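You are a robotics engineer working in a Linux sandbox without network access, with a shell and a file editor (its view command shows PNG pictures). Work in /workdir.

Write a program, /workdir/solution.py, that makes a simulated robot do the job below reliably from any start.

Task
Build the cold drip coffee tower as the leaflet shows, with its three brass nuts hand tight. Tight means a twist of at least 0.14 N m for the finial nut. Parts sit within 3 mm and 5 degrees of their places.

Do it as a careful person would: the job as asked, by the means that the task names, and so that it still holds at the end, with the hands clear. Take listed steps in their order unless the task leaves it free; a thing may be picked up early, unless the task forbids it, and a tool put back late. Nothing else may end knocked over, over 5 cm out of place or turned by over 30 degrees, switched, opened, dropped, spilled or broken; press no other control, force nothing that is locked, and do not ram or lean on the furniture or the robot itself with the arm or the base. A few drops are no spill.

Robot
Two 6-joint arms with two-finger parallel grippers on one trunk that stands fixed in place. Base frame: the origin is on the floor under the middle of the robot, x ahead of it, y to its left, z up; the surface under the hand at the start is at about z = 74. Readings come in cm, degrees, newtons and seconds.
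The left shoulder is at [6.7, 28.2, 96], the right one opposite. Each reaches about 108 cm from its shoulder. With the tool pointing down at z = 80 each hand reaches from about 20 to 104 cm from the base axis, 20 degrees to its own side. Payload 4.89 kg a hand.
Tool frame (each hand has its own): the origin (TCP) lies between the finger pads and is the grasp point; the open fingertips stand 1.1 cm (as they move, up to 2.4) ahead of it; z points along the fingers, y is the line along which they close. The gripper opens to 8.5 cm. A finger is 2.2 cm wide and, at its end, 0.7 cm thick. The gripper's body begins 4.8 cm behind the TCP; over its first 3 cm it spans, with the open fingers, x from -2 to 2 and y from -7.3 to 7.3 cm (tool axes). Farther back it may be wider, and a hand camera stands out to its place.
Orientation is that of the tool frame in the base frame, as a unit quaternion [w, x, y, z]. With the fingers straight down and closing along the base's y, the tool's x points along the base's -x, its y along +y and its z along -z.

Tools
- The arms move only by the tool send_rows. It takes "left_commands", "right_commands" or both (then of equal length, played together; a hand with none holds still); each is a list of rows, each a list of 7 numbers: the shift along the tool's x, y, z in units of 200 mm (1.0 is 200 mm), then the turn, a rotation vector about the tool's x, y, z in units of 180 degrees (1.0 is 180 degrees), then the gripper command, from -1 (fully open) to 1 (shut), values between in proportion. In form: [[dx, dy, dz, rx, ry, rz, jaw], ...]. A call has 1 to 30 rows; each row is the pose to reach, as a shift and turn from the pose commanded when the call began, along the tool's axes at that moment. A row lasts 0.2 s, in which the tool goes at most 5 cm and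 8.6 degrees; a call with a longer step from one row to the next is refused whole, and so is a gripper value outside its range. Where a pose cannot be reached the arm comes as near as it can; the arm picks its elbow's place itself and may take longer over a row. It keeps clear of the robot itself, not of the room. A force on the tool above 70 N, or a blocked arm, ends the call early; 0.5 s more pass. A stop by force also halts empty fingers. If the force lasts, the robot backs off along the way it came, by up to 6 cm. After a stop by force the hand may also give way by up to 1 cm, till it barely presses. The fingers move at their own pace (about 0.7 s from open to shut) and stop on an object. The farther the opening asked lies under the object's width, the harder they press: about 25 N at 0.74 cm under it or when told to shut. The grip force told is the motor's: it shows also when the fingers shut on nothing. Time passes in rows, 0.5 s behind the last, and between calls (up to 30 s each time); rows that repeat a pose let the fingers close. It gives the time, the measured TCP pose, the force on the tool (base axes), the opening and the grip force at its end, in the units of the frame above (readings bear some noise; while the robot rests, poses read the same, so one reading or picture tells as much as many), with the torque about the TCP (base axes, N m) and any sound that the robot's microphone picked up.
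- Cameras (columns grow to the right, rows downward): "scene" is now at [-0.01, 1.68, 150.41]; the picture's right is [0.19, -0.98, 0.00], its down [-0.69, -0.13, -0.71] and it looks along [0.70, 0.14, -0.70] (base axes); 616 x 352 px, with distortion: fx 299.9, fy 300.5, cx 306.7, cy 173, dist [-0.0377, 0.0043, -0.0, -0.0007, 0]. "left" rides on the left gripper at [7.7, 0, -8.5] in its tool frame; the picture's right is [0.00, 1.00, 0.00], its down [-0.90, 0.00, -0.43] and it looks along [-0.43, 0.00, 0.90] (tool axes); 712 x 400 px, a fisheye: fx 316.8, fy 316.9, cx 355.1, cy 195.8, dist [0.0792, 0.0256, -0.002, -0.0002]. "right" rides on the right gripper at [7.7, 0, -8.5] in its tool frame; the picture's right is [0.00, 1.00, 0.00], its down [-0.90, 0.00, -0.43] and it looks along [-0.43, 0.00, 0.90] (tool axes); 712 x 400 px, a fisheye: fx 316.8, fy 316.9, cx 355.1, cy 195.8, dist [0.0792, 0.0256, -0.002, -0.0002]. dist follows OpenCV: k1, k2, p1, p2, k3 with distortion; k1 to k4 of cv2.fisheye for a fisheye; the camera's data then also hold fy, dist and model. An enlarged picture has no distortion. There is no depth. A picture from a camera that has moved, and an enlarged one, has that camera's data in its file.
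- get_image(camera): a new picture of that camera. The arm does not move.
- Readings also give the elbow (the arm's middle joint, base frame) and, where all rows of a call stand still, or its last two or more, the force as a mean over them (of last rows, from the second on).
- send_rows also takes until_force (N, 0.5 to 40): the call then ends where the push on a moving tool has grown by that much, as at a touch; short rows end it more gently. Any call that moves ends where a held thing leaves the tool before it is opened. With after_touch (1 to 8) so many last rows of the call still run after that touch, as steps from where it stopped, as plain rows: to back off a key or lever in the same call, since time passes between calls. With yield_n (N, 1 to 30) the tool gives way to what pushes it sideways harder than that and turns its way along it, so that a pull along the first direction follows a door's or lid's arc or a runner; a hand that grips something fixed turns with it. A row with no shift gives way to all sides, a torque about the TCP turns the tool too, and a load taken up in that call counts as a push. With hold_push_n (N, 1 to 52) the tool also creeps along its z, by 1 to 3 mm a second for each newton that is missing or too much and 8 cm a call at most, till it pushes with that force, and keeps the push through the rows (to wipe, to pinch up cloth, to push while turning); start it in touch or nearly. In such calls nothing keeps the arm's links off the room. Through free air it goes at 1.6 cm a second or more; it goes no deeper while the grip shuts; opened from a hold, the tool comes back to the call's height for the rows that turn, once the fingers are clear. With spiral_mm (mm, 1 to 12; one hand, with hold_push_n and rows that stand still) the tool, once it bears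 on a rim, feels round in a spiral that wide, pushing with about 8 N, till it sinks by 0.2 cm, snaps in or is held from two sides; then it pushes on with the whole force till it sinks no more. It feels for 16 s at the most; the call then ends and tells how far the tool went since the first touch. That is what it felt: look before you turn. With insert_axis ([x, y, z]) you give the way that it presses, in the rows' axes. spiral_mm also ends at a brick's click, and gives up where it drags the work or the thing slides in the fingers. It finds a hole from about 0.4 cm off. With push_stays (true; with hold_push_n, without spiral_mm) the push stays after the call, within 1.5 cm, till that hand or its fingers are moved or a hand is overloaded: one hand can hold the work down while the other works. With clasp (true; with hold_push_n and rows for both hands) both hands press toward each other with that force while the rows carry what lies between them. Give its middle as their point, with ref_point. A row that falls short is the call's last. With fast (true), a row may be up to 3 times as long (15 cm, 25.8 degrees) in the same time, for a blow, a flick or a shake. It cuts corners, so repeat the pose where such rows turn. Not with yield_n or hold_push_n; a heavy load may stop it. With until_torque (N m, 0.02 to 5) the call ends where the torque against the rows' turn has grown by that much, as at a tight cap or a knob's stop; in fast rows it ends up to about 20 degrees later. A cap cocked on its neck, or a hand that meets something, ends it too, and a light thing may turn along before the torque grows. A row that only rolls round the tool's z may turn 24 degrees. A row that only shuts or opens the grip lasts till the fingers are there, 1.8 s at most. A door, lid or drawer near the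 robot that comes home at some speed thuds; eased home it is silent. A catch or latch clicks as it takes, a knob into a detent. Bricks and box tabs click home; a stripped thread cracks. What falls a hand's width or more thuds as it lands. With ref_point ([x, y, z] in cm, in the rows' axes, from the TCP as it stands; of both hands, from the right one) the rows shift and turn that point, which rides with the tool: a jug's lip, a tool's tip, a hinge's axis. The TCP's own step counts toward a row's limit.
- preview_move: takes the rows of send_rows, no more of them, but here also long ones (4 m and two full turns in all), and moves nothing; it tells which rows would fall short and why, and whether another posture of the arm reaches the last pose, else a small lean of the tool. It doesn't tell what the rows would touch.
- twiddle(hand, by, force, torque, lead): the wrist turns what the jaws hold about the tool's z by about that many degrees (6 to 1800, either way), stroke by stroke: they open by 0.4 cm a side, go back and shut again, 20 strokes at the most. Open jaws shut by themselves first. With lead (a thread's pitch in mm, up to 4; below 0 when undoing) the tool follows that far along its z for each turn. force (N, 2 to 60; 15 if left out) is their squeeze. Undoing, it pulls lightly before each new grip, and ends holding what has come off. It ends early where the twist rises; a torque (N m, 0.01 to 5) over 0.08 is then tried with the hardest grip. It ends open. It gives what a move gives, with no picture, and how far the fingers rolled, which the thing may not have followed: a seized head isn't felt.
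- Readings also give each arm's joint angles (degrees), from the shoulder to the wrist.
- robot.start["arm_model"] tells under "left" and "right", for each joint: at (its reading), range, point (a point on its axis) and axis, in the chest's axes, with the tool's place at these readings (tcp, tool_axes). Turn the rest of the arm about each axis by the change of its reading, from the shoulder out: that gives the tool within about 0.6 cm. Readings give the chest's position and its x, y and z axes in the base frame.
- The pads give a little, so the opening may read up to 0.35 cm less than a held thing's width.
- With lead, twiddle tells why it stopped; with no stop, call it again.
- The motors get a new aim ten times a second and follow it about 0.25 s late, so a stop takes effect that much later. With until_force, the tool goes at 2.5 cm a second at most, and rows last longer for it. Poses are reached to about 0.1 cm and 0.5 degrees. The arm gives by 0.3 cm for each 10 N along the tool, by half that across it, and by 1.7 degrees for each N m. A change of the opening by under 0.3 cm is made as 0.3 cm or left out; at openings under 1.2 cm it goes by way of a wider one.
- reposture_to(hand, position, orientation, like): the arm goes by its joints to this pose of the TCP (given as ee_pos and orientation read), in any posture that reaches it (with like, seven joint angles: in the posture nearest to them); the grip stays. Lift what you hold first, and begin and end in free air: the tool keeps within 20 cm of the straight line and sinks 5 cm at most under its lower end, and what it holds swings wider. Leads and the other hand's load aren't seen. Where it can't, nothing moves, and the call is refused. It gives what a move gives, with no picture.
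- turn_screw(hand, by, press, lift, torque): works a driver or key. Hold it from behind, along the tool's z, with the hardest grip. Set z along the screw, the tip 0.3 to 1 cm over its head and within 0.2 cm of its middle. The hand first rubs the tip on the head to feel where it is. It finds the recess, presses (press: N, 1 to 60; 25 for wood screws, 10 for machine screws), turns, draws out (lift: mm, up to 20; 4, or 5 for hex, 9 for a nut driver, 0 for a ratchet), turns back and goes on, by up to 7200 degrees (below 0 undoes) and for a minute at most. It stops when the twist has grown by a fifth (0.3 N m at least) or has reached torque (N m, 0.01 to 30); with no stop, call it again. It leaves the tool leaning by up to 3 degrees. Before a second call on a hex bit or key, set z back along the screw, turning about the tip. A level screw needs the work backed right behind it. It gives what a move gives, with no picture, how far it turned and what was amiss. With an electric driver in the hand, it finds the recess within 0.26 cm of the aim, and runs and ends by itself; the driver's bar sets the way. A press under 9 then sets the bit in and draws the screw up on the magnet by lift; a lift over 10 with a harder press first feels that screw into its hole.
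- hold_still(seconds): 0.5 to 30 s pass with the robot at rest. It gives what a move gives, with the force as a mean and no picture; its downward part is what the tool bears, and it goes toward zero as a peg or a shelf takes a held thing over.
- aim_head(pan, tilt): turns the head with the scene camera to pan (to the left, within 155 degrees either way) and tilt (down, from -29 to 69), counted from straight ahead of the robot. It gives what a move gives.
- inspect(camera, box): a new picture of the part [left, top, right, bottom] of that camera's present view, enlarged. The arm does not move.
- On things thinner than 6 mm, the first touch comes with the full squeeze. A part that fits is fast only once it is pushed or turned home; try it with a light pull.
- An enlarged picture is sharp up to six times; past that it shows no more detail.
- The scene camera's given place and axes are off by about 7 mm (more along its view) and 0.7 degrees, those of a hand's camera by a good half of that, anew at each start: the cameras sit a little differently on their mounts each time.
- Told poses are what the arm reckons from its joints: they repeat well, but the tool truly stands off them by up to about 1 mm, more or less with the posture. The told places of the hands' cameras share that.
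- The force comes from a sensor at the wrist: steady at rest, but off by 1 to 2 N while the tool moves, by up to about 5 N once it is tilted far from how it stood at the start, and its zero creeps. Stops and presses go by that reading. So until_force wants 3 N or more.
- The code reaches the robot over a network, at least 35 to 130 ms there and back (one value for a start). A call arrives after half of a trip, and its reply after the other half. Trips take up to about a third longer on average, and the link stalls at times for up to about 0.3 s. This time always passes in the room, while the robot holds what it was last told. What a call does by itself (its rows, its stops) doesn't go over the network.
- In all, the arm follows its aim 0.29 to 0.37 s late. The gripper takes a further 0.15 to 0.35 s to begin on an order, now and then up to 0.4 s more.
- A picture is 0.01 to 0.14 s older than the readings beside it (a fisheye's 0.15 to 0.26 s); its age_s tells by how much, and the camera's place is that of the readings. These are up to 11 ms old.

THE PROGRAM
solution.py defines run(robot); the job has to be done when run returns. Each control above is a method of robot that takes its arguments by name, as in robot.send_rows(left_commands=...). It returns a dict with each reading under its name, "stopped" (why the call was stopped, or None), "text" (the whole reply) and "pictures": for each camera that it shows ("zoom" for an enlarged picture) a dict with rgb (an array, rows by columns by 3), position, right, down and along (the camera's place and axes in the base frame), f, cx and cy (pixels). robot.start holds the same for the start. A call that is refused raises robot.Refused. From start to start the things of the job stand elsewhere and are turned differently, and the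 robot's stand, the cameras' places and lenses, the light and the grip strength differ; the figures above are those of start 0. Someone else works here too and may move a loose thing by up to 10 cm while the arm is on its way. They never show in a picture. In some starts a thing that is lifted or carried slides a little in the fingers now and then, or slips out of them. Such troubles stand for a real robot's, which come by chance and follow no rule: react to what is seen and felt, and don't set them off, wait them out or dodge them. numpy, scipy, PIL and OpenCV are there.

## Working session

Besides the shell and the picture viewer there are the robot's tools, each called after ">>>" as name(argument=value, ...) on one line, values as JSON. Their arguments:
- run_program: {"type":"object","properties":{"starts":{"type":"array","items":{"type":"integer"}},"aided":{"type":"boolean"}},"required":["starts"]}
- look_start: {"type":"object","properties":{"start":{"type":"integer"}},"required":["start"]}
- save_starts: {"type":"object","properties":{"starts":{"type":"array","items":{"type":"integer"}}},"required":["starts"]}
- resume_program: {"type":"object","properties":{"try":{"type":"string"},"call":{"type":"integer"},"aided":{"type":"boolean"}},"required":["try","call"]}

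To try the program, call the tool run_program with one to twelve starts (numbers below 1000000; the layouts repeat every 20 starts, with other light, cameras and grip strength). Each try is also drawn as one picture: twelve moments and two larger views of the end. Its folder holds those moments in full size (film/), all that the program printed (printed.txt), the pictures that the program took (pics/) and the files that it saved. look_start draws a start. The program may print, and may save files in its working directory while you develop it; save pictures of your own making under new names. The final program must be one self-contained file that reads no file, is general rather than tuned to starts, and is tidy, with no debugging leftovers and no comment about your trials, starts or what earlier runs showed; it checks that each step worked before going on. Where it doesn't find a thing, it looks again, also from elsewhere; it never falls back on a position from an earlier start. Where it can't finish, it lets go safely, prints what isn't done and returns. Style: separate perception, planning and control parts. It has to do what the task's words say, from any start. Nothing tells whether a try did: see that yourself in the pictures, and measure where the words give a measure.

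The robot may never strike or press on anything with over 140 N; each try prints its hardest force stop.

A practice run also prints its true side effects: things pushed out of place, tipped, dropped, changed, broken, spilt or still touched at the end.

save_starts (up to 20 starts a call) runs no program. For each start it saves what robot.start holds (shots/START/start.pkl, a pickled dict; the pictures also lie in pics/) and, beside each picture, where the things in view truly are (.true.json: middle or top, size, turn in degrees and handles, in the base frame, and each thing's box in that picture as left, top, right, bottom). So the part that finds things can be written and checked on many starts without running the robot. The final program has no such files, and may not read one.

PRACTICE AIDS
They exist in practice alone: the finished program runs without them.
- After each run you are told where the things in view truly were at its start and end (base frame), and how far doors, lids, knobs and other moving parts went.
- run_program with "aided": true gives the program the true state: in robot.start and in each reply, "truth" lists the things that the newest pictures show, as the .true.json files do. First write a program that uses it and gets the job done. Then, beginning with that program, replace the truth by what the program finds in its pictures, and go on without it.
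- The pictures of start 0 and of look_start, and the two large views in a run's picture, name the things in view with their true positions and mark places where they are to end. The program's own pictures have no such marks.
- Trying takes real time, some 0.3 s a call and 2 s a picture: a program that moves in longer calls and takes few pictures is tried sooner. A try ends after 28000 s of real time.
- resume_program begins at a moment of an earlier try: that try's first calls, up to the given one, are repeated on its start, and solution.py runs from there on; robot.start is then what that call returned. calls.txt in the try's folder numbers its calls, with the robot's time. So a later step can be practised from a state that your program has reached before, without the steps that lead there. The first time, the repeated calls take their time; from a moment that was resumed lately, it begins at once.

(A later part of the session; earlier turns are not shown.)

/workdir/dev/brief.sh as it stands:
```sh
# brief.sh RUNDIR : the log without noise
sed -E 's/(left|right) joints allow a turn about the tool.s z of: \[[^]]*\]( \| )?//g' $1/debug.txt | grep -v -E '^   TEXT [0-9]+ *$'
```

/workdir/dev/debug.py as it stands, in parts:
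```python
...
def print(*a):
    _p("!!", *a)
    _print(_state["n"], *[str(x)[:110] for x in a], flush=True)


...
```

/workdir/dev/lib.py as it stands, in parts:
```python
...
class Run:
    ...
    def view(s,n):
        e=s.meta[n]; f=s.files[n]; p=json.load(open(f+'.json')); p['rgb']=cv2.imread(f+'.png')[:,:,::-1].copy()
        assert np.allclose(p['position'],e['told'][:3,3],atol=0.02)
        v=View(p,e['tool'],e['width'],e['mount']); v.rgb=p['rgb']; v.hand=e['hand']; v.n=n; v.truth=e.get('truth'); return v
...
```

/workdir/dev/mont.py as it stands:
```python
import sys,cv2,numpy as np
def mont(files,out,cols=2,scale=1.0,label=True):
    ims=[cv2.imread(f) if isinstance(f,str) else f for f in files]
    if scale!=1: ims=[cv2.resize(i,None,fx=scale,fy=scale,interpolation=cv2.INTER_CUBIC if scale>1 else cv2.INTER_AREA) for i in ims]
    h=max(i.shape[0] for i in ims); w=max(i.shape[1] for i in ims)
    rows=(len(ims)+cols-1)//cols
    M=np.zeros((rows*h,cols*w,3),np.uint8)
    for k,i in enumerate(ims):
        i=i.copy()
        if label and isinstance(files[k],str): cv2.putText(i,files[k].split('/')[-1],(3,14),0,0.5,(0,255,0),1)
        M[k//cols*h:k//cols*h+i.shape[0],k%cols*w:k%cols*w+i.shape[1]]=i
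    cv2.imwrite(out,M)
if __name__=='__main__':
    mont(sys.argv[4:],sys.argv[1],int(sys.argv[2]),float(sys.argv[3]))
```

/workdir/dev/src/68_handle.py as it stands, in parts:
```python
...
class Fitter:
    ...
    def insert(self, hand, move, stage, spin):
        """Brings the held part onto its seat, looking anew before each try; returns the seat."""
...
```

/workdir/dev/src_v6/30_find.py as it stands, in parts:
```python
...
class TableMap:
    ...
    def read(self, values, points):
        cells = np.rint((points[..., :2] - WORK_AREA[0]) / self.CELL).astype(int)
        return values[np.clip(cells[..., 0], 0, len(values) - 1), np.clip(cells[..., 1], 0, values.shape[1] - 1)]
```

```bash
cd /workdir; grep -n "slipped" -B14 -A22 runs/037_start54/debug.txt | cut -c1-220
```

```text
34-   see#93 foot at [74.08 17.61 74.  ] moved [-0.01  0.02  0.  ] rot [-0.    0.    0.01] score 0.68
35-   feel#95 free off [ 0.02 -0.03  0.03] F [-0.4 -0.1  0.7] T [ 0.02 -0.07  0.02]
36-   grip -0.10 -> 1.01 28N F [-3.4  0.4  0.9]
37-   follow#99 miss [-0.34 -0.4   0.12  0.44 -0.53 -0.09]
38-   see#100 foot at [70.85 15.45 74.  ] moved [ 0.75  0.63 -0.  ] rot [ 0.    0.   -0.58] score 0.69
39-   see#100 foot at [70.85 15.45 74.  ] moved [-0.46 -0.2  -0.  ] rot [ 0.    0.   -1.66] score 0.69
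40-   see#100 foot at [70.98 15.41 74.  ] moved [-1.52 -1.06 -0.  ] rot [ 0.   -0.   -2.82] score 0.55
41-   see#100 foot at [72.35 16.06 74.  ] moved [-1.34 -1.26  0.  ] rot [-0.    0.    8.94] score 0.13
42-   see#100 foot at [70.85 15.45 74.  ] moved [-0. -0. -0.] rot [0.   0.   0.01] score 0.68
43-[100 t=282 cpu=40] FIT carafe left pitch 0 from [77.5  53.66 74.  ] to [70.85 15.45 76.  ]
44-   see#102 carafe at [77.59 53.74 74.  ] moved [0.09 0.08 0.  ] rot [-0.  0.  0.] score 0.83
45-   feel#104 free off [-0.02 -0.07 -0.03] F [-0.2 -0.4  0.6] T [ 0.05 -0.07  0.02]
46-   grip 4.10 -> 5.19 27N F [-0.5 -0.1  1. ]
47-   STOP 107 send_rows stopped in row 6 (left hand): the held thing left the tool; the commanded pose is now the measured one
48:!! Setback: the carafe slipped out of the fingers
49-   search carafe from [77.61 52.84 80.5 ]
50-   strayed carafe [110, 114, 117] cpu=43 ['at [77.81 54.22 78.  ] tilt 0 score 0.42']
51-   see#120 carafe at [77.84 54.14 74.  ] moved [ 0.03 -0.08  0.  ] rot [-0.  0.  0.] score 0.77
52-[120 t=331 cpu=43] FIT carafe left pitch 0 from [77.84 54.14 74.  ] to [70.85 15.45 76.  ]
53-   see#122 carafe at [77.82 54.17 74.  ] moved [-0.02  0.03 -0.  ] rot [-0.  0.  0.] score 0.83
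54-   feel#124 free off [-0.    0.04 -0.03] F [0. 0. 1.] T [ 0.02 -0.01  0.01]
55-   grip 4.10 -> 5.19 28N F [-0.6  0.2  1.4]
56-   carry#127 t=349.4 [78. 54. 88.] [71. 15. 88.]
57-   held#128 carafe slip [-0.   -0.04 -0.01  0.07 -0.03 -0.  ] score 0.60
58-   see#128 foot* at [70.84 15.45 74.  ] moved [-0.01  0.   -0.  ] rot [-0.    0.   -0.01] score 0.61
59-   feel#130 free off [-0.02  0.08  0.05] F [-0.2 -0.1 -0.1] T [ 0.   -0.04  0.05]
60-   feel#132 touch off [ 0.02 -0.04  2.06] F [ 0.2 -0.4  1.3] T [ 0.11 -0.04  0.01]
61-   proud 0.06 side [ 0.03 -0.04]
62-   see#135 carafe* at [70.87 15.43 76.  ] moved [ 0.03 -0.03  0.  ] rot [-0. -0.  0.] score 0.83
63-[135 t=362 cpu=44] FIT funnel left pitch 0 from [65.36 51.7  74.  ] to [70.84 15.45 83.08]
64-   see#137 funnel at [65.33 51.83 74.  ] moved [-0.03  0.13  0.  ] rot [ 0. -0. -0.] score 0.97
65-   feel#139 free off [0.   0.08 0.04] F [-0.5 -0.3  0.7] T [ 0.05 -0.08  0.04]
66-   grip 4.30 -> 5.30 25N F [-0.5 -0.3  1.2]
67-   carry#142 t=384.1 [65. 52. 84.] [72. 26. 84.] [72. 26. 90.] [71. 15. 90.]
68-   held#143 funnel slip [-0.09  0.01 -0.08 -0.   -0.4  -0.  ] score 0.88
69-   see#143 foot* at [70.86 15.44 74.  ] moved [ 0.02 -0.01  0.  ] rot [-0.   -0.   -0.05] score 0.56
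70-   feel#145 free off [-0.09  0.04 -0.02] F [-0.5 -0.7  0.4] T [ 0.1  -0.11  0.02]
--
192-   TEXT 331 the left forearm leant on something, up to 19 N
193-   carry#333 t=892.0 [ 77. -16. 100.] [ 76.   9. 100.] [ 76.   9. 112.] [ 69.  22. 112.] [ 69.  22. 105.]
194-   held#334 studded column slip [ 0.13  0.06  0.3   0.1   0.31 -0.12] score 0.68
195-   see#334 shelf* at [70.87 15.38 87.8 ] moved [ 0.04  0.   -0.  ] rot [-0.    0.    0.12] score 0.80
196-   feel#336 free off [-0.06 -0.03 -0.01] F [-0.9 -1.1  0.3] T [ 0.19 -0.18  0.02]
197-   feel#338 touch off [ 0.05 -0.01  2.36] F [-1.  -1.3  0.9] T [ 0.2  -0.17  0.05]
198-   proud 0.36 side [ 0.02 -0.08]
199-   see#341 studded column* at [68.79 21.25 89.  ] moved [ 0.04 -0.01  0.  ] rot [0.  0.  0.7] score 0.82
200-[341 t=906 cpu=59] FIT shelf left pitch 0 from [68.5  36.83 75.31] to [70.87 15.38 99.  ]
201-   see#343 shelf* at [70.86 15.38 87.8 ] moved [-0. -0. -0.] rot [ 0.    0.   -0.12] score 0.95
202-   see#345 shelf at [68.48 36.93 75.38] moved [-0.02  0.09  0.07] rot [ 0.08 -0.38 -0.02] score 0.92
203-   feel#347 free off [ 0.02  0.08 -0.07] F [-1.  -1.1  1.1] T [ 0.17 -0.17 -0.01]
204-   grip 4.35 -> 5.38 27N F [-0.6 -0.7  1.1]
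205-   STOP 350 send_rows stopped in row 16 (left hand): the held thing left the tool; the commanded pose is now the measured one
206:!! Setback: the shelf slipped out of the fingers
207-   search shelf from [71.3  32.73 95.74]
208-   TEXT 351 heard: thud
209-   strayed shelf [353, 357, 361] cpu=62 []
210-   strayed shelf [353, 357, 361, 366, 369, 372] cpu=69 []
211-   strayed shelf [377, 381, 384] cpu=76 ['at [74.12 14.92 89.16] tilt 4 score 0.15']
212-   see#388 shelf at [73.67 14.59 88.55] moved [-0.44 -0.38 -0.01] rot [-0.68  0.71  1.71] score 0.39
213-   see#392 shelf at [73.95 14.6  88.55] moved [-0.16 -0.37 -0.  ] rot [-0.27 -0.76  0.5 ] score 0.51
214-!! Stopped: no arm finds a way to fit the shelf
215-!! Not done: shelf, nut, nut, nut, valve, water glass, lid
```

```bash
cd /workdir; grep -n "leant\|brushed\|touched\|rammed" runs/0[23]*/debug.txt | cut -c1-200; sed -n 183,193p runs/037_start54/debug.txt | cut -c1-200; grep -h TEXT runs/03[47]*/debug.txt | sed -E 's/TEXT [0-9]+//; s/[-0-9.]+/N/g' | sort | uniq -c | sort -rn | head -20 | cut -c1-200
```

```text
runs/024_start27/debug.txt:155:   TEXT 267 the left forearm leant on something, up to 12 N
runs/024_start27/debug.txt:157:   TEXT 268 the left forearm leant on something, up to 13 N
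runs/024_start27/debug.txt:159:   TEXT 269 the left forearm leant on something, up to 8 N
runs/029_start34/debug.txt:191:   TEXT 312 the left forearm leant on something, up to 7 N
runs/029_start34/debug.txt:193:   TEXT 313 the left forearm leant on something, up to 7 N
runs/029_start34/debug.txt:195:   TEXT 314 the left forearm leant on something, up to 5 N
runs/034_start44/debug.txt:375:   TEXT 639 the left forearm leant on something, up to 9 N
runs/034_start44/debug.txt:377:   TEXT 640 the left forearm leant on something, up to 12 N
runs/034_start44/debug.txt:379:   TEXT 641 the left forearm leant on something, up to 4 N
runs/034_start53/debug.txt:356:   TEXT 609 the left forearm leant on something, up to 7 N
runs/034_start53/debug.txt:358:   TEXT 610 the left forearm leant on something, up to 7 N
runs/034_start53/debug.txt:360:   TEXT 611 the left forearm leant on something, up to 4 N
runs/037_start54/debug.txt:188:   TEXT 329 the left forearm leant on something, up to 15 N
runs/037_start54/debug.txt:190:   TEXT 330 the left forearm leant on something, up to 19 N
runs/037_start54/debug.txt:192:   TEXT 331 the left forearm leant on something, up to 19 N
   feel#322 touch off [ 0.03 -0.03  2.01] F [-0.1 -0.6  0.7] T [ 0.08 -0.07  0.03]
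   proud 0.01 side [0.02 0.01]
   see#325 studded column* at [77.01 14.27 89.  ] moved [ 0.03  0.02 -0.  ] rot [-0.    0.    0.23] score 0.92
[325 t=865 cpu=58] FIT studded column left pitch 15 from [ 77.08 -16.32  75.  ] to [68.73 21.26 89.  ]
   see#327 studded column at [ 77.27 -16.29  75.  ] moved [ 0.19  0.02 -0.  ] rot [0.   0.   0.44] score 0.90
   TEXT 329 the left forearm leant on something, up to 15 N
   feel#329 free off [-0.01 -0.09  0.34] F [-0.8 -1.1  0.7] T [ 0.15 -0.15  0.04]
   TEXT 330 the left forearm leant on something, up to 19 N
   grip 0.90 -> 1.99 26N F [-0.9 -1.1  0.9]
   TEXT 331 the left forearm leant on something, up to 19 N
   carry#333 t=892.0 [ 77. -16. 100.] [ 76.   9. 100.] [ 76.   9. 112.] [ 69.  22. 112.] [ 69.  22. 105.]
     35     fingers rolled: N | strokes: N
      9     the left forearm leant on something, up to N N
      5     heard: thud
```

View /workdir/runs/037_start54/film.png

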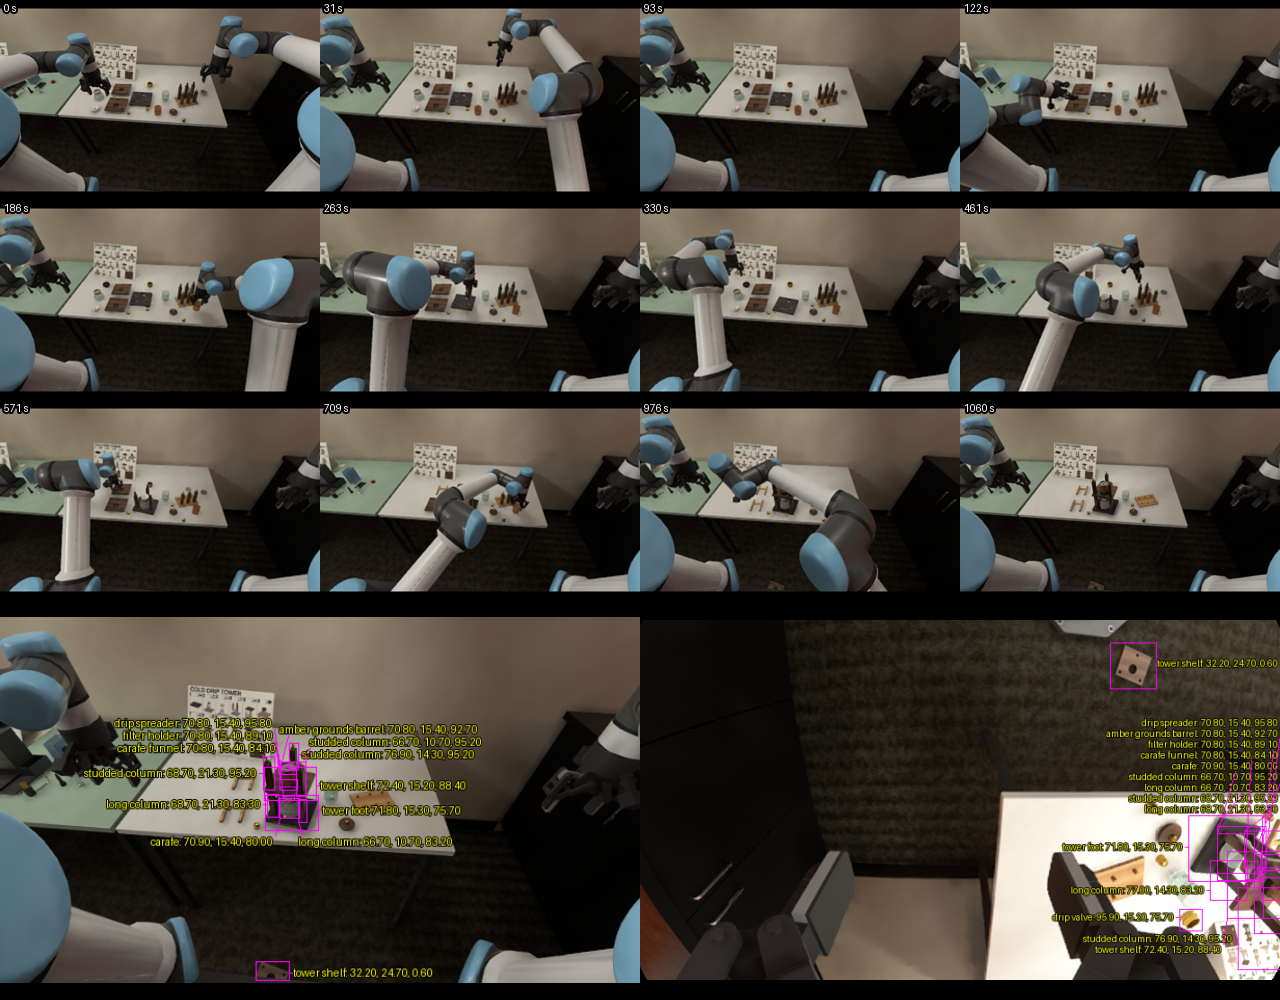

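```bash
cd /workdir; for d in runs/01[5-9]* runs/02* runs/03[47]*; do [ -f $d/debug.txt ] && python - $d <<'E'
import sys,re
L=open(sys.argv[1]+'/debug.txt').read().split('\n')
for i,l in enumerate(L):
    if 'slipped out' in l and l.startswith('!!'):
        j=max(k for k in range(i) if L[k].startswith('['))
        stop=[x for x in L[j:i] if 'STOP' in x]
        nx=[x for x in L[i:i+3] if 'search' in x]
        ncarry=sum('carry#' in x for x in L[j:i])
        print(sys.argv[1][5:], re.sub(r't=.*?\]','',L[j])[:95],'|',re.findall(r'row \d+',stop[-1]) if stop else '-',ncarry, nx[0].split('from')[1] if nx else '')
E
done
```

```text
017_start0 [273  FIT spreader left pitch 0 from [ 63.26 -21.82  74.  ] to [75.   13.19 94.88] | ['row 6'] 0  [ 63.69 -21.61  84.4 ]
017_start0 [373  FIT shelf left pitch 20 from [103.54  20.9   74.08] to [75.11 13.34 99.  ] | ['row 15'] 0  [ 98.75  21.7  104.65]
017_start0 [540  PARK nut left pitch 15 from [66.1 17.5 74. ] to [64.  26.8 74. ] | ['row 13'] 0  [64.42 25.71 85.01]
017_start1 [357  FIT nut left pitch 0 from [65.94 38.66 74.  ] to [ 71.65   7.31 100.2 ] | ['row 9'] 0  [66.29 38.45 85.37]
017_start1 [393  FIT nut left pitch 0 from [68.36 17.5  74.  ] to [ 71.65   7.31 100.2 ] | ['row 9'] 0  [68.29 17.62 91.77]
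017_start1 [535  PARK nut left pitch 90 from [67.22 18.23 75.03] to [65.48 16.28 75.08] | ['row 22'] 0  [65.51 17.62 86.13]
017_start1 [570  PARK nut right pitch -45 from [ 70.41 -31.02  75.08] to [ 68.8 -30.8  74. ] | ['row 16'] 0  [ 76.94 -31.05  86.35]
017_start11 [423  FIT nut left pitch 0 from [ 68.6  -23.58  74.  ] to [ 81.28  11.11 100.2 ] | ['row 20'] 0  [ 72.71 -10.38 101.51]
023_start1 [434  FIT nut right pitch 15 from [ 77.96 -15.06  74.  ] to [ 77.13  -2.08 100.77] | ['row 17'] 0  [ 78.76 -12.35 105.46]
024_start22 [586  FIT lid right pitch 15 from [ 66.56 -36.2   74.  ] to [ 72.83   6.24 108.8 ] | ['row 19'] 0  [ 80.16 -11.08  85.3 ]
024_start24 [133  FIT long column right pitch 15 from [ 82.67 -17.66  75.  ] to [71.75 21.76 76.  ] | ['row 13'] 0  [79.68  6.67 79.52]
024_start24 [258  FIT filter holder left pitch 0 from [67.   57.86 74.  ] to [74.33 16.03 87.5 ] | ['row 21'] 0  [75.81 32.43 92.29]
029_start37 [169  FIT shelf left pitch 0 from [86.07 23.82 75.53] to [73.76  0.74 87.8 ] | ['row 27'] 0  [73.77  0.73 94.54]
034_start57 [303  FIT nut right pitch 15 from [ 64.16 -31.7   74.  ] to [ 74.96  -5.23 100.77] | ['row 6'] 1  [ 74.92  -5.29 101.87]
037_start47 [124  FIT long column right pitch 0 from [ 83.81 -23.46  75.  ] to [68.17  6.53 76.  ] | ['row 10'] 0  [ 83.78 -22.93  93.54]
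037_start47 [325  FIT shelf left pitch 0 from [95.05 38.84 75.38] to [72.74 10.74 99.  ] | ['row 15'] 0  [93.22 31.15 92.53]
037_start48 [167  FIT long column right pitch 0 from [ 85.87 -32.32  75.  ] to [ 69.93 -12.59  76.  ] | ['row 23'] 0  [ 79.58 -22.25  93.49]
037_start48 [443  FIT nut right pitch 15 from [ 66.38 -23.57  74.  ] to [ 69.98 -12.78 100.77] | ['row 15'] 0  [ 68.22 -21.86 105.23]
037_start48 [465  PARK nut right pitch -45 from [ 76.71 -23.95  75.08] to [ 66.4 -23.6  74. ] | ['row 6'] 0  [ 73.52 -23.57  85.11]
037_start52 [201  FIT filter holder left pitch 0 from [71.55 52.44 74.  ] to [74.79  9.42 87.5 ] | ['row 14'] 0  [77.92 29.25 81.19]
037_start54 [100  FIT carafe left pitch 0 from [77.5  53.66 74.  ] to [70.85 15.45 76.  ] | ['row 6'] 0  [77.61 52.84 80.5 ]
037_start54 [341  FIT shelf left pitch 0 from [68.5  36.83 75.31] to [70.87 15.38 99.  ] | ['row 16'] 0  [71.3  32.73 95.74]
037_start70 [44  PARK nut left pitch 15 from [86.04 11.66 74.  ] to [80.8 17.2 74. ] | ['row 11'] 0  [86.04 12.04 76.88]Traceback (most recent call last):
  File "<stdin>", line 5, in <module>
ValueError: max() iterable argument is empty
```

```bash
cd /workdir; grep -n "slipped" -B8 -A26 runs/037_start48/debug.txt | sed -n 36,120p | cut -c1-220; tail -12 runs/037_start48/debug.txt | cut -c1-200
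```

```text
--
272-   proud 0.05 side [-0.02 -0.01]
273-   see#443 shelf at [74.07 -8.05 98.99] moved [-0.01  0.   -0.01] rot [0.11 0.11 0.07] score 0.89
274-[443 t=1188 cpu=88] FIT nut right pitch 15 from [ 66.38 -23.57  74.  ] to [ 69.98 -12.78 100.77]
275-   see#446 nut at [ 66.35 -23.61  74.  ] moved [-0.03 -0.04  0.  ] rot [-0. -0.  0.] score 0.99
276-   feel#448 free off [ 0.03  0.03 -0.03] F [-1.1 -1.2 -0.7] T [ 0.19 -0.16  0.05]
277-   grip 1.10 -> 2.13 44N F [-1.2 -1.2 -0.8]
278-   STOP 451 send_rows stopped in row 15 (right hand): the held thing left the tool; the commanded pose is now the measured one
279-   TEXT 451 heard: thud
280:!! Setback: the nut slipped out of the fingers
281-   search nut from [ 68.22 -21.86 105.23]
282-   strayed nut [454, 458, 462] cpu=96 ['at [ 75.52 -23.92  75.3 ] tilt 0 score 0.36', 'at [ 75.76 -23.9   75.08] tilt 90 score 0.30', 'at [ 75.78 -24.22  75.08] tilt 90 score 0.30']
283-   see#465 nut at [ 75.1  -24.01  74.  ] moved [-0.42 -0.09  0.  ] rot [ 0. -0. -0.] score 0.52
284-   tumbled#465 at [ 75.41 -23.87  75.08] tilt 90 score 0.93
285-[465 t=1257 cpu=97] PARK nut right pitch -45 from [ 76.71 -23.95  75.08] to [ 66.4 -23.6  74. ]
286-   see#468 nut at [ 76.83 -23.92  75.08] moved [0.12 0.03 0.  ] rot [-0.    0.   -0.31] score 0.90
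287-   feel#470 free off [-0.02  0.06  0.02] F [-3.3 -0.1 -1.5] T [ 0.03 -0.45  0.05]
288-   grip 1.10 -> 2.13 41N F [-3.3  0.  -1.6]
289-   STOP 473 send_rows stopped in row 6 (right hand): the held thing left the tool; the commanded pose is now the measured one
290:!! Setback: the nut slipped out of the fingers
291-   search nut from [ 73.52 -23.57  85.11]
292-   strayed nut [476, 480, 484] cpu=103 ['at [ 84.54 -13.61  75.3 ] tilt 0 score 0.26', 'at [ 84.52 -13.77  75.08] tilt 90 score 0.24', 'at [ 84.22 -13.49  75.08] tilt 90 score 0.23']
293-   see#488 nut at [ 84.22 -13.59  74.  ] moved [-0.32  0.02 -0.  ] rot [ 0. -0. -0.] score 0.53
294-   tumbled#488 at [ 84.21 -13.31  75.08] tilt 90 score 0.94
295-[488 t=1325 cpu=106] FIT nut left pitch 15 from [70.6  45.54 74.  ] to [ 72.02  -2.15 100.77]
296-   see#492 nut at [70.65 45.55 74.  ] moved [0.05 0.01 0.  ] rot [-0. -0. -0.] score 0.98
297-   feel#494 free off [-0.04 -0.01 -0.04] F [-0.8 -0.4  0.2] T [ 0.05 -0.13  0.  ]
298-   grip 1.10 -> 2.13 40N F [-0.7 -0.6  0.2]
299-   carry#498 t=1362.1 [70. 45. 82.] [78. 19. 82.] [ 78.  19. 108.] [ 72.  -2. 108.]
300-   held#499 nut slip [-0.08 -0.04 -0.02 -0.   -0.04  0.  ] score 0.59
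301-   see#499 shelf* at [74.09 -8.03 99.  ] moved [0.02 0.02 0.  ] rot [-0.    0.   -0.05] score 0.87
302-   feel#501 free off [0.   0.02 0.02] F [ 0.5 -0.1 -0.5] T [ 0.02  0.03 -0.03]
303-   feel#503 touch off [0.02 0.07 2.04] F [-0.5  0.2  0.2] T [-0.01 -0.08 -0.01]
304-   proud 0.05 side [0.02 0.05]
305-   see#506 nut* at [ 72.08  -2.17 100.77] moved [ 0.04 -0.04  0.  ] rot [-0. -0. -0.] score 0.96
306-[506 t=1375] TIGHTEN [ 72.08  -2.17 100.77]
307-   see#510 nut* at [ 72.03  -2.06 100.77] moved [-0.06  0.11  0.  ] rot [ 0.  0. -0.] score 0.93
308-   feel#514 free off [-0.02 -0.   -0.01] F [ 0.3 -1.7 -0.7] T [0.26 0.05 0.02]
309-   grip 1.10 -> 2.13 45N F [ 0.4 -1.6 -0.5]
310-   stroke#517 260 False at [ 71.98  -2.06 103.28] F [-0.8 -1.3 10.8] T [0.16 0.17 0.03]
311-   feel#520 free off [-0.02  0.01 -0.05] F [ 0.  -1.4 -1.3] T [0.22 0.01 0.01]
312-   grip 1.10 -> 2.16 42N F [ 0.4 -1.8 -1. ]
313-   stroke#523 520 False at [ 72.03  -2.05 103.23] F [-1.1 -1.  10.8] T [0.23 0.21 0.03]
314-   feel#526 free off [ 0.01 -0.01 -0.02] F [ 0.4 -1.4 -0.4] T [ 0.22  0.07 -0.01]
315-   grip 1.10 -> 2.19 45N F [ 0.6 -1.6 -0.6]
316-   stroke#529 780 False at [ 71.97  -1.99 103.26] F [-0.6 -1.4  8.8] T [0.15 0.14 0.04]
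   stroke#640 2079 False at [ 69.99 -12.6  103.31] F [-1.2 -1.7  9.7] T [0.22 0.07 0.04]
   feel#643 free off [-0.01 -0.02  0.01] F [-0.2 -1.2  0. ] T [ 0.18 -0.01 -0.01]
   grip 1.10 -> 2.16 44N F [ 0.1 -0.9  0.1]
   STOP 646 send_rows stopped in row 17 (right hand): the torque grew by the amount asked; the commanded pose is now the measured one
   stroke#646 2157 True at [ 69.99 -12.66 103.37] F [-0.2 -1.9  0.1] T [ 0.2  -0.07 -0.06]
   feel#649 free off [-0.    0.01 -0.04] F [ 0.  -1.2  0.1] T [0.19 0.01 0.01]
   grip 1.10 -> 2.19 44N F [-0.1 -0.9  0.4]
   STOP 651 twiddle the twist at the wrist rose to the torque asked for
   TEXT 651 fingers rolled: 8.0 | strokes: 2
   twist#651 True at [ 69.99 -12.62 102.91] tilt 0.1 w 3.36
!! Stopped: no arm finds a way to fit the nut
!! Not done: nut, valve, water glass, lid
```

```bash
cd /workdir; grep -n "slipped" -B18 -A70 runs/037_start52/debug.txt | cut -c1-230; ls runs/037_start52/pics | tail -5
```

```text
93-   carry#174 t=492.6 [90. 38. 83.] [87. 31. 83.] [87. 31. 97.] [74. 14. 97.]
94-   held#175 shelf slip [-0.03 -0.03 -0.04  0.51 -0.38 -0.01] score 0.87
95-   feel#177 free off [-0.07 -0.07  0.02] F [ 0.2  0.1 -1.3] T [ 0.05  0.04 -0.01]
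96-   feel#179 touch off [0.06 0.03 2.03] F [ 0.2 -0.3  1.2] T [ 0.09 -0.02 -0.02]
97-   proud 0.03 side [0.07 0.03]
98-   see#182 shelf at [74.79  9.42 87.81] moved [0.04 0.02 0.01] rot [ 0.11 -0.07  0.03] score 0.96
99-[182 t=509 cpu=46] FIT filter holder left pitch 0 from [68.36 57.56 74.  ] to [74.79  9.42 87.5 ]
100-   see#184 filter holder at [68.37 57.62 74.  ] moved [ 0.01  0.06 -0.  ] rot [0. 0. 0.] score 0.96
101-   feel#186 touch off [-0.03 -0.02  0.79] F [ 0.6 -0.3 -0.6] T [ 0.04  0.12 -0.02]
102-!! Setback: the fingers didn't get hold of the filter holder
103-   search filter holder from [68.37 57.62 74.  ]
104-   strayed filter holder [191, 195, 198] cpu=49 ['at [71.57 52.28 75.55] tilt 0 score 0.71', 'at [71.13 53.24 75.55] tilt 0 score 0.31', 'at [70.75 53.16 75.55] tilt 0 score 0.26']
105-   see#201 filter holder at [71.55 52.44 74.  ] moved [-0.02  0.15 -0.  ] rot [-0. -0. -0.] score 0.95
106-[201 t=558 cpu=50] FIT filter holder left pitch 0 from [71.55 52.44 74.  ] to [74.79  9.42 87.5 ]
107-   see#203 filter holder at [71.56 52.39 74.  ] moved [ 0.01 -0.05 -0.  ] rot [-0.  0.  0.] score 0.94
108-   feel#205 free off [-0.06 -0.01  0.06] F [ 0.  -0.1 -0.1] T [ 0.    0.04 -0.02]
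109-   grip 4.90 -> 5.88 17N F [0.  0.2 0. ]
110-   STOP 208 send_rows stopped in row 14 (left hand): the held thing left the tool; the commanded pose is now the measured one
111:!! Setback: the filter holder slipped out of the fingers
112-   search filter holder from [77.92 29.25 81.19]
113-   strayed filter holder [211, 215, 219] cpu=53 ['at [85.74 29.77 75.55] tilt 0 score 0.35', 'at [85.6  31.01 75.55] tilt 0 score 0.20']
114-   see#222 filter holder at [85.62 29.77 74.  ] moved [-0.12  0.   -0.  ] rot [ 0. -0.  0.] score 0.26
115-   see#226 filter holder at [85.5  29.78 74.  ] moved [-0.24  0.    0.  ] rot [-0.  0.  0.] score 0.31
116-   see#230 filter holder at [85.88 30.12 74.  ] moved [ 0.28 -0.89 -0.  ] rot [ 0. -0.  0.] score 0.32
117-   see#234 filter holder at [85.48 30.18 74.  ] moved [-0.12 -0.83  0.  ] rot [-0. -0. -0.] score 0.33
118-   strayed filter holder [211, 215, 219, 240, 243, 246] cpu=62 ['at [85.6  29.77 75.55] tilt 0 score 0.23', 'at [86.28 29.47 75.55] tilt 0 score 0.15', 'at [85.74 31.01 75.55] tilt 0 score 0.14']
119-   see#251 filter holder at [85.98 30.02 74.  ] moved [-0.31  0.55 -0.  ] rot [ 0. -0.  0.] score 0.29
120-   see#255 filter holder at [85.75 29.71 74.  ] moved [-0.53  0.24  0.  ] rot [-0. -0.  0.] score 0.29
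121-   strayed filter holder [259, 263, 266] cpu=64 ['at [85.43 29.4  76.07] tilt 26~ score 0.48', 'at [85.3  29.36 75.55] tilt 0 score 0.41', 'at [84.9  30.76 75.55] tilt 0 score 0.23']
122-   see#269 filter holder at [86.22 30.52 74.66] moved [ 0.44  0.54 -0.02] rot [ 0.36 -0.14  0.  ] score 0.35
123-   see#273 filter holder at [85.98 30.59 74.6 ] moved [ 0.21  0.61 -0.08] rot [0.29 0.05 0.  ] score 0.36
124-   see#277 filter holder at [85.84 30.08 74.  ] moved [ 0.54  0.72 -0.  ] rot [-0.  0.  0.] score 0.28
125-   see#281 filter holder at [85.54 29.71 74.  ] moved [0.24 0.35 0.  ] rot [-0.  0.  0.] score 0.34
126-   see#285 filter holder at [85.56 30.21 74.  ] moved [ 0.66 -0.54 -0.  ] rot [-0.  0.  0.] score 0.34
127-   see#289 filter holder at [85.38 30.05 74.  ] moved [ 0.48 -0.7   0.  ] rot [-0. -0.  0.] score 0.35
128-   strayed filter holder [259, 263, 266, 295, 299, 302] cpu=68 ['at [85.16 29.36 75.55] tilt 0 score 0.37', 'at [84.9  30.76 75.55] tilt 0 score 0.23']
129-   strayed filter holder [306, 310, 313, 317, 320, 324] cpu=74 ['at [85.74 29.92 75.55] tilt 0 score 0.38', 'at [53.56 16.46 75.55] tilt 0 score 0.24', 'at [54.08 13.48 75.55] tilt 0 score 0.17']
130-   see#328 filter holder at [54.42 17.48 74.  ] moved [0.86 1.02 0.  ] rot [ 0. -0.  0.] score 0.23
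131-   see#332 filter holder at [54.42 17.28 74.  ] moved [0.86 0.82 0.  ] rot [0. 0. 0.] score 0.16
132-   see#336 filter holder at [53.63 12.48 74.  ] moved [-0.45 -1.   -0.  ] rot [-0. -0.  0.] score 0.18
133-   see#340 filter holder at [55.08 12.5  74.  ] moved [ 1.   -0.98  0.  ] rot [-0. -0. -0.] score 0.17
134-   see#344 filter holder at [52.9  39.64 74.  ] moved [0.12 0.2  0.  ] rot [ 0. -0. -0.] score 0.14
135-   see#348 filter holder at [52.19 39.64 74.  ] moved [-0.59  0.2   0.  ] rot [-0. -0. -0.] score 0.21
136-   strayed filter holder [353, 357, 361, 365] cpu=79 ['at [85.74 29.96 75.55] tilt 0 score 0.40', 'at [70.69  1.2  77.55] tilt 0 score 0.17', 'at [71.45  0.7  78.01] tilt 15~ score 0.15']
137-   see#369 filter holder at [70.68  1.21 76.  ] moved [-0.01  0.01  0.  ] rot [-0. -0. -0.] score 0.13
138-   see#373 filter holder at [69.85  2.03 76.  ] moved [-0.84  0.83  0.  ] rot [ 0. -0. -0.] score 0.17
139-   see#377 filter holder at [70.35  0.93 76.5 ] moved [-0.76  0.46 -0.01] rot [ 0.02 -0.15  0.  ] score 0.18
140-   see#381 filter holder at [70.19  1.25 76.52] moved [-0.92  0.77  0.01] rot [ 0.12 -0.01 -0.  ] score 0.06
141-   see#384 filter holder at [54.22 22.27 74.  ] moved [ 0.84 -0.21  0.  ] rot [ 0. -0.  0.] score 0.15
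142-   see#388 filter holder at [54.27 21.81 74.  ] moved [ 0.89 -0.67  0.  ] rot [-0. -0. -0.] score 0.18
143-!! Stopped: the filter holder can't be found
144-!! Not done: filter holder, filter disc, barrel, spreader, studded column, studded column, studded column, shelf, nut, nut, nut, valve, water glass, lid
431_zoom.png
434_zoom.json
434_zoom.png
438_zoom.json
438_zoom.png
```

```bash
cd /workdir; cat dev/src/65_scout.py dev/src/70_job.py
```

```text
# Each station is a hand, the y of its camera and its yaw.
SURVEYS = (
    (("left", 58, -90), ("left", 42, 90), ("left", 22, 90),
     ("right", 0, -90), ("right", -20, -90), ("right", -38, 90)),
    (("right", -46, -90), ("right", -28, 90), ("right", -8, 90),
     ("left", 12, -90), ("left", 32, -90), ("left", 52, 90)),
)
# The share of a thing's edges that a close picture has to show: the foot is dark and the glass is faint.
SEEN, CLEARLY_SEEN, GLIMPSED = 0.48, 0.8, 0.22
FAINTLY_SEEN = {"foot": GLIMPSED, "water glass": 0.3}


class Scout:
    """Takes the hands' cameras round, and keeps the model of the room true to what they show."""

    def __init__(self, hands, room):
        self.hands, self.room = hands, room

    def post(self, name, tool):
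        """Brings a hand to a pose, with its fingers out of the picture."""
        hand = self.hands.reach(name, tool)
        hand.grip(WIDE_OPEN)
        return hand

    def survey(self, stations):
        """Pictures of the whole table, each with the hand that took it."""
        pictures = []
        for name, y, yaw in stations:
            tool = shift(83, y, 116) @ pointing_down(yaw, -12) @ shift(*-CAMERA_PLACE)
            if not self.room.things or self.room.is_free(name, tool):
                hand = self.post(name, tool)
                pictures.append((hand, hand.zoom([155, 0, 555, 240])))
        return pictures

    def calibrate(self, foot):
        """Finds how each camera sits on its mount, from views of the foot; tells whether that worked."""
        for name in HANDS[::-1]:
            near, far = (self.room.outlooks(name, carry(foot.pose, 2 * UP[None]), distance) for distance in (28, 42))
            tools = diverse(near, 3) + diverse(far[::-1], 2)
            views = [self.hands.reach(name, tool).look(foot.outline()) for tool in tools]
            mount, seen = camera_mount(views, foot, (1.5, 1.0, 0.6, 0.4, 0.25, 0.15, 0.1, 0.07))
            if seen.score < 0.45:
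                return False
            self.hands.named[name].mount, foot.pose = mount, seen.pose
        return True

    def take_stock(self):
        """Finds every part, looking again from elsewhere while one is missing."""
        pictures, calibrated, missing = [], False, ["foot"]
        for stations in SURVEYS * 2:
            pictures = (pictures if calibrated else []) + self.survey(stations)
            views = [view for _, view in pictures]
            if not calibrated:
                large = large_things(views, slack=0.9)
                self.room.furnish(large, TableMap(views, large))
                calibrated = any(self.calibrate(foot) for foot in self.room.of_kind("foot"))
            if calibrated:
                for hand, view in pictures:
                    view.remount(hand.mount)
                things = large_things(views)
                things += small_things(views, things)
                self.room.furnish(things, TableMap(views, things))
                missing = Counter(LARGE_STOCK + SMALL_STOCK) - Counter(thing.kind for thing in things)
                if not missing:
                    return
        raise Mishap("can't find the " + " and the ".join(missing))

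    def screens_round(self, thing):
        return screens_of(other for other in self.room.things
                          if other is not thing and apart(other.pose, thing.pose) < 14)

    def confirm(self, view, thing, within):
        """Whether a picture shows a thing near its pose; if so, notes where exactly it stands."""
        screens = self.screens_round(thing)
        seen = standing(view, thing, within, screens)
        if thing.kind == "nut" and not thing.built_in and seen.score < CLEARLY_SEEN:
            other = tumbled(view, thing, screens)
            seen = other if other.score > seen.score + 0.05 else seen
        found = seen.score > FAINTLY_SEEN.get(thing.kind, SEEN)
        if found:
            thing.pose = seen.pose
        return found

    def views_round(self, name, points, distance, count, screens=NO_SCREENS):
        """Pictures of some points by one hand, from one side after another."""
        for tool in diverse(self.room.outlooks(name, points, distance, screens), count):
            yield self.post(name, tool).look(points)

    def nearer_first(self, pose):
        return sorted(HANDS, key=lambda name: apart(self.room.arms[name].base, pose))

    def close_ups(self, thing, count):
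        """Pictures of a thing from near by, or from farther off where the hands have no room."""
        screens, rounds = self.screens_round(thing), itertools.product((24, 36), self.nearer_first(thing.pose))
        views = (view for distance, name in rounds
                 for view in self.views_round(name, thing.outline(), distance, 2, screens))
        return itertools.islice(views, count)

    def confirm_from_elsewhere(self, thing, within, count=4):
        return any(self.confirm(view, thing, within) for view in self.close_ups(thing, count))

    def searches(self, last, perches):
        """Rounds of pictures, each with its area: under a last known pose, round the foot, and the whole table."""
        feet = [thing.pose for thing in self.room.things if thing.kind == "foot"]
        spots = [(np.r_[last[:2, 3], perch[2, 3]], 13, 32) for perch in perches[:1]]
        for place, radius, distance in spots + [(np.r_[pose[:2, 3], TABLE_Z], 20, 40) for pose in (last, *feet)]:
            views = []
            for name in self.nearer_first(shift(*place)):
                views += self.views_round(name, place + ring(radius, 0), distance, 3)
                yield views, (place[:2] - 22, place[:2] + 22)
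        for stations in SURVEYS:
            yield [view for _, view in self.survey(stations)], WORK_AREA

    def find_again(self, thing, perches):
        """Looks for a thing that was moved or has fallen, and checks each likely place from near by."""
        others = [other for other in self.room.things if other is not thing]
        self.room.things, checked = others, []
        for views, area in self.searches(thing.pose, perches):
            likely = (guess for guess in strayed(views, thing.kind, others, self.room.table, area, perches)
                      if not any(alike(guess.pose, pose, 0.4, 6) for pose in checked))
            for guess in itertools.islice(likely, 3):
                checked.append(guess.pose)
                thing.pose, thing.leans, self.room.things = guess.pose, guess.leans, others + [thing]
                if self.confirm_from_elsewhere(thing, 1.0, 2) and not is_known(thing, others):
                    self.room.table.revise(views, others, thing)
                    self.room.extend_to(thing)
                    return
                self.room.things = others
        raise Mishap(f"the {thing.kind} can't be found")


# ======================================================================================
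# The job
# ======================================================================================

MOST_REPEATS = 6


class Job:
    """Works through the leaflet, and plans anew after each setback."""

    def __init__(self, robot):
        self.room = Room({name: Arm(robot.start, name) for name in HANDS})
        self.hands = Hands(robot, self.room)
        self.scout = Scout(self.hands, self.room)
        self.fitter = Fitter(self.hands, self.scout, self.room)
        self.stage_of, self.lost = {}, []

    @property
    def stages(self):
        """The stages that are left."""
        done = [stage for thing, stage in self.stage_of.items()
                if thing.built_in and (thing.tight or thing.kind != "nut")]
        return [stage for stage in LEAFLET if stage not in done]

    def shed(self):
        """Stands whatever is held on the table."""
        for hand in self.hands:
            if hand.move:
                self.fitter.set_down(hand, shedding_move(self.room, hand.move))

    def seek(self, thing):
        if thing.kind == "foot" and self.stages == LEAFLET:
            thing.built_in = False
        if thing.built_in:
            if not self.scout.confirm_from_elsewhere(thing, 2.0):
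                raise Mishap(f"the tower's {thing.kind} can't be found")
            return
        self.scout.find_again(thing, perches_under(self.room, self.stages, thing))
        stage = stud_under(self.room, self.stages, thing)
        if stage:
            # A nut that has dropped squarely onto its stud stays there: a pull on it would lift its column.
            thing.pose, thing.leans, thing.built_in = seat_of(self.room, stage), False, True
            self.stage_of[thing] = stage

    def site_foot(self, foot):
        """One step toward having the foot where the arms reach the tower's top."""
        tow = plan_tow(self.room, foot)
        if tow is None:
            foot.built_in = True
        elif not tow.in_the_way:
            self.fitter.draw(*tow_move(self.room, foot, tow))
        else:
            moves = (freeing_move(self.room, part, keep_off=tow.path) for part in tow.in_the_way)
            move = next(filter(None, moves), None)
            if move is None:
                raise Mishap("the foot's way can't be cleared")
            self.fitter.park(move)

    def advance(self):
        self.shed()
        slack = [nut for nut in self.room.of_kind("nut", built_in=True) if not nut.tight]
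        if self.lost:
            self.seek(self.lost[0])
            del self.lost[0]
        elif self.room.of_kind("foot"):
            self.site_foot(*self.room.of_kind("foot"))
        elif slack:
            self.fitter.tighten(slack[0])
        else:
            move, stage = next_move(self.room, self.stages)
            if stage:
                self.stage_of[move.thing] = stage
                self.fitter.fit(move, stage)
            else:
                self.fitter.park(move)

    def build(self):
        self.scout.take_stock()
        setbacks = Counter()
        while self.stages:
            try:
                self.advance()
            except Setback as setback:
                print("Setback:", setback)
                setbacks[str(setback)] += 1
                if setbacks[str(setback)] > MOST_REPEATS:
                    raise Mishap("the same setback comes again and again") from setback
                if setback.thing and setback.thing not in self.lost:
                    self.lost.append(setback.thing)

    def leave(self):
        """Lets go of everything and takes the hands clear."""
        self.shed()
        for hand in self.hands:
            if hand.opening < hand.width - 0.3:
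                hand.grip(hand.width + RELEASE_OPENING)
            self.hands.send_home(hand)


def run(robot):
    job = Job(robot)
    for part in (job.build, job.leave):
        try:
            part()
        except (Mishap, Setback, robot.Refused) as trouble:
            print("Stopped:", trouble)
    if job.stages:
        print("Not done:", ", ".join(stage.kind for stage in job.stages))
    else:
        print("The tower stands, with its three nuts tight.")
```

```bash
cd /workdir; cat dev/lib.py | head -90; python - <<'E'
import sys; sys.path.insert(0,'/workdir/dev')
from lib import *
R=Run(37,52)
from PIL import Image
ims=[R.view(n) for n in (222,226,277,281)]
print([vars(v).keys() for v in ims][:1])
E
```

```text
import glob,pickle,sys,time,json
sys.path.insert(0,'/workdir/dev')
from mont import mont
for f in sorted(glob.glob('/workdir/dev/src/*.py')): exec(compile(open(f).read(),f,'exec'))
np.set_printoptions(suppress=True,precision=3,linewidth=200)
def load(run): return pickle.load(open(glob.glob(f'/workdir/runs/{run}*/log.pkl')[0],'rb'))
def tool_of(r,h):
    w,x,y,z=r[h+'_orientation']; T=shift(*r[h+'_ee_pos']); T[:3,:3]=Rotation.from_quat([x,y,z,w]).as_matrix(); return T
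def view_of(p,mount=np.eye(4)):
    v=View(p,tool_of(p['pose'],p['hand']),p['pose'][p['hand']+'_width'],mount); v.hand=p['hand']; v.raw=p; v.rgb=p['rgb']; return v
def overlay(v,shape,pose,screens=NO_SCREENS,im=None,col=(0,255,0),gain=True,r=3):
    if im is None:
        im=v.rgb[:,:,::-1].copy()
        if gain: im=(255*(im/np.percentile(im,99)).clip(0,1)**0.7).astype(np.uint8)
    e=seen_edges(shape.at(pose),v.eye,screens)
    for a,b in v.pixels(e[:,:3]):
        if abs(a)<5000 and abs(b)<5000: cv2.circle(im,(int(round(a*4)),int(round(b*4))),r,col,-1,cv2.LINE_AA,2)
    return im
def survey_log(s): return pickle.load(open(glob.glob(f'/workdir/runs/01[23]_start{s}/log.pkl')[0],'rb'))
def start_of(s): return pickle.load(open(f'/workdir/shots/{s}/start.pkl','rb'))
NAMES={'tower foot':'foot','tower shelf':'shelf','carafe funnel':'funnel','amber grounds barrel':'barrel','drip spreader':'spreader','drip valve':'valve'}
def truth_of(s):
    return [dict(t,name=NAMES.get(t['name'],t['name'])) for t in json.load(open(f'/workdir/shots/{s}/pics/000_scene.true.json'))['things']]
def plan_view(views,k=5,z=74.5):
    X,Y=np.meshgrid(np.arange(120,52,-1/k),np.arange(84,-62,-1/k),indexing='ij')
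    P=np.stack([X,Y,np.full_like(X,z)],-1); out=np.zeros(X.shape+(3,),np.uint8); best=np.full(X.shape,1e9)
    for v in views:
        px=v.pixels(P); d=np.abs(Y-v.eye[1]); d[sample(v.clear,px)<0.5]=1e9
        im=(255*(v.rgb/np.percentile(v.rgb.reshape(-1,3),75,axis=0)*0.7).clip(0,1)).astype(np.uint8)
        w=cv2.remap(im,px.astype(np.float32),None,cv2.INTER_AREA); m=d<best; out[m]=w[m]; best[m]=d[m]
    return out[:,:,::-1].copy()
def true_pose(t):
    c=t['centre']; P=shift(c[0],c[1],t['foot_top_z'][0])@turn(z=t['yaw'])
    if t['name']=='foot': P=P@inverse(FOOT_MIDDLE)
    if t['name']=='shelf': P=shift(c[0],c[1],c[2]-0.6)@turn(z=t['yaw'])@inverse(SHELF_MIDDLE)
    return P
class Run:
    def __init__(s,run,start):
        s.dir=f'/workdir/runs/{run:03d}_start{start}'; s.log=pickle.load(open(s.dir+'/log.pkl','rb'))
        s.meta={e['n']:e for e in s.log if e['what']=='view'}
        s.files=dict(zip(s.meta,sorted((f[:-4] for f in glob.glob(s.dir+'/pics/*_zoom.png')),key=lambda f:int(f.split('/')[-1].split('_')[0]))[-len(s.meta):]))
    def view(s,n):
        e=s.meta[n]; f=s.files[n]; p=json.load(open(f+'.json')); p['rgb']=cv2.imread(f+'.png')[:,:,::-1].copy()
        assert np.allclose(p['position'],e['told'][:3,3],atol=0.02)
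        v=View(p,e['tool'],e['width'],e['mount']); v.rgb=p['rgb']; v.hand=e['hand']; v.n=n; v.truth=e.get('truth'); return v
    def fits(s,what,kind=None): return [e for e in s.log if e['what']==what and kind in (None,e.get('kind'))]
def crop(im,v,pts,size=400,pad=1.25):
    p=v.pixels(pts); c=(p.min(0)+p.max(0))/2; h=(p.max(0)-p.min(0)).max()/2*pad; k=size/(2*h)
    return cv2.warpAffine(im,np.array([[k,0,size/2-k*c[0]],[0,k,size/2-k*c[1]]]),(size,size),flags=cv2.INTER_CUBIC)
def plain(v): return overlay(v,Shape(),np.eye(4)) if False else (255*(v.rgb[:,:,::-1]/np.percentile(v.rgb,99)).clip(0,1)**0.7).astype(np.uint8)
def stock_views(R,which=None):
    mounts={R.meta[n]['hand']:R.meta[n]['mount'] for n in R.meta}
    first=min(e['n'] for e in R.log if e['what']=='state')
    vs=[R.view(n) for n in R.meta if n<=first and abs(R.meta[n]['told'][2,3]-116)<0.3 and abs(R.meta[n]['told'][0,3]-83)<0.3]
    for v in vs: v.remount(mounts[v.hand])
    return vs
import zlib
def room_at(R,n=None):
    """the planner's room from the last saved state at or before call n"""
    e=[e for e in R.log if e['what']=='state' and (n is None or e['n']<=n)][-1]; s=pickle.loads(zlib.decompress(e['blob']))
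    room=Room({h:Arm(start_of(0),h) for h in HANDS}); room.things=[Thing(*t) for t in s['things']]; room.back=s['back']
    tm=room.table=TableMap.__new__(TableMap); vars(tm).update(s['table'])
    tm.points=place_of(pose_grid(*(np.arange(a,b,tm.CELL) for a,b in zip(*WORK_AREA)),TABLE_Z))
    tm.inside,tm.from_clutter=tm.distances(tm.top==0),tm.distances(tm.clutter)
    for h in HANDS: room.arms[h].base=s['bases'][h]
    done=[LEAFLET[k] for i,k in s['stage_of'].items() if room.things[i].built_in]
    return room,[x for x in LEAFLET if x not in done]
[dict_keys(['size', 'smooth', 'focal', 'centre', 'told', 'tool', 'pose', 'eye', 'smaller', 'clear', 'rgb', 'hand', 'n', 'truth'])]
```

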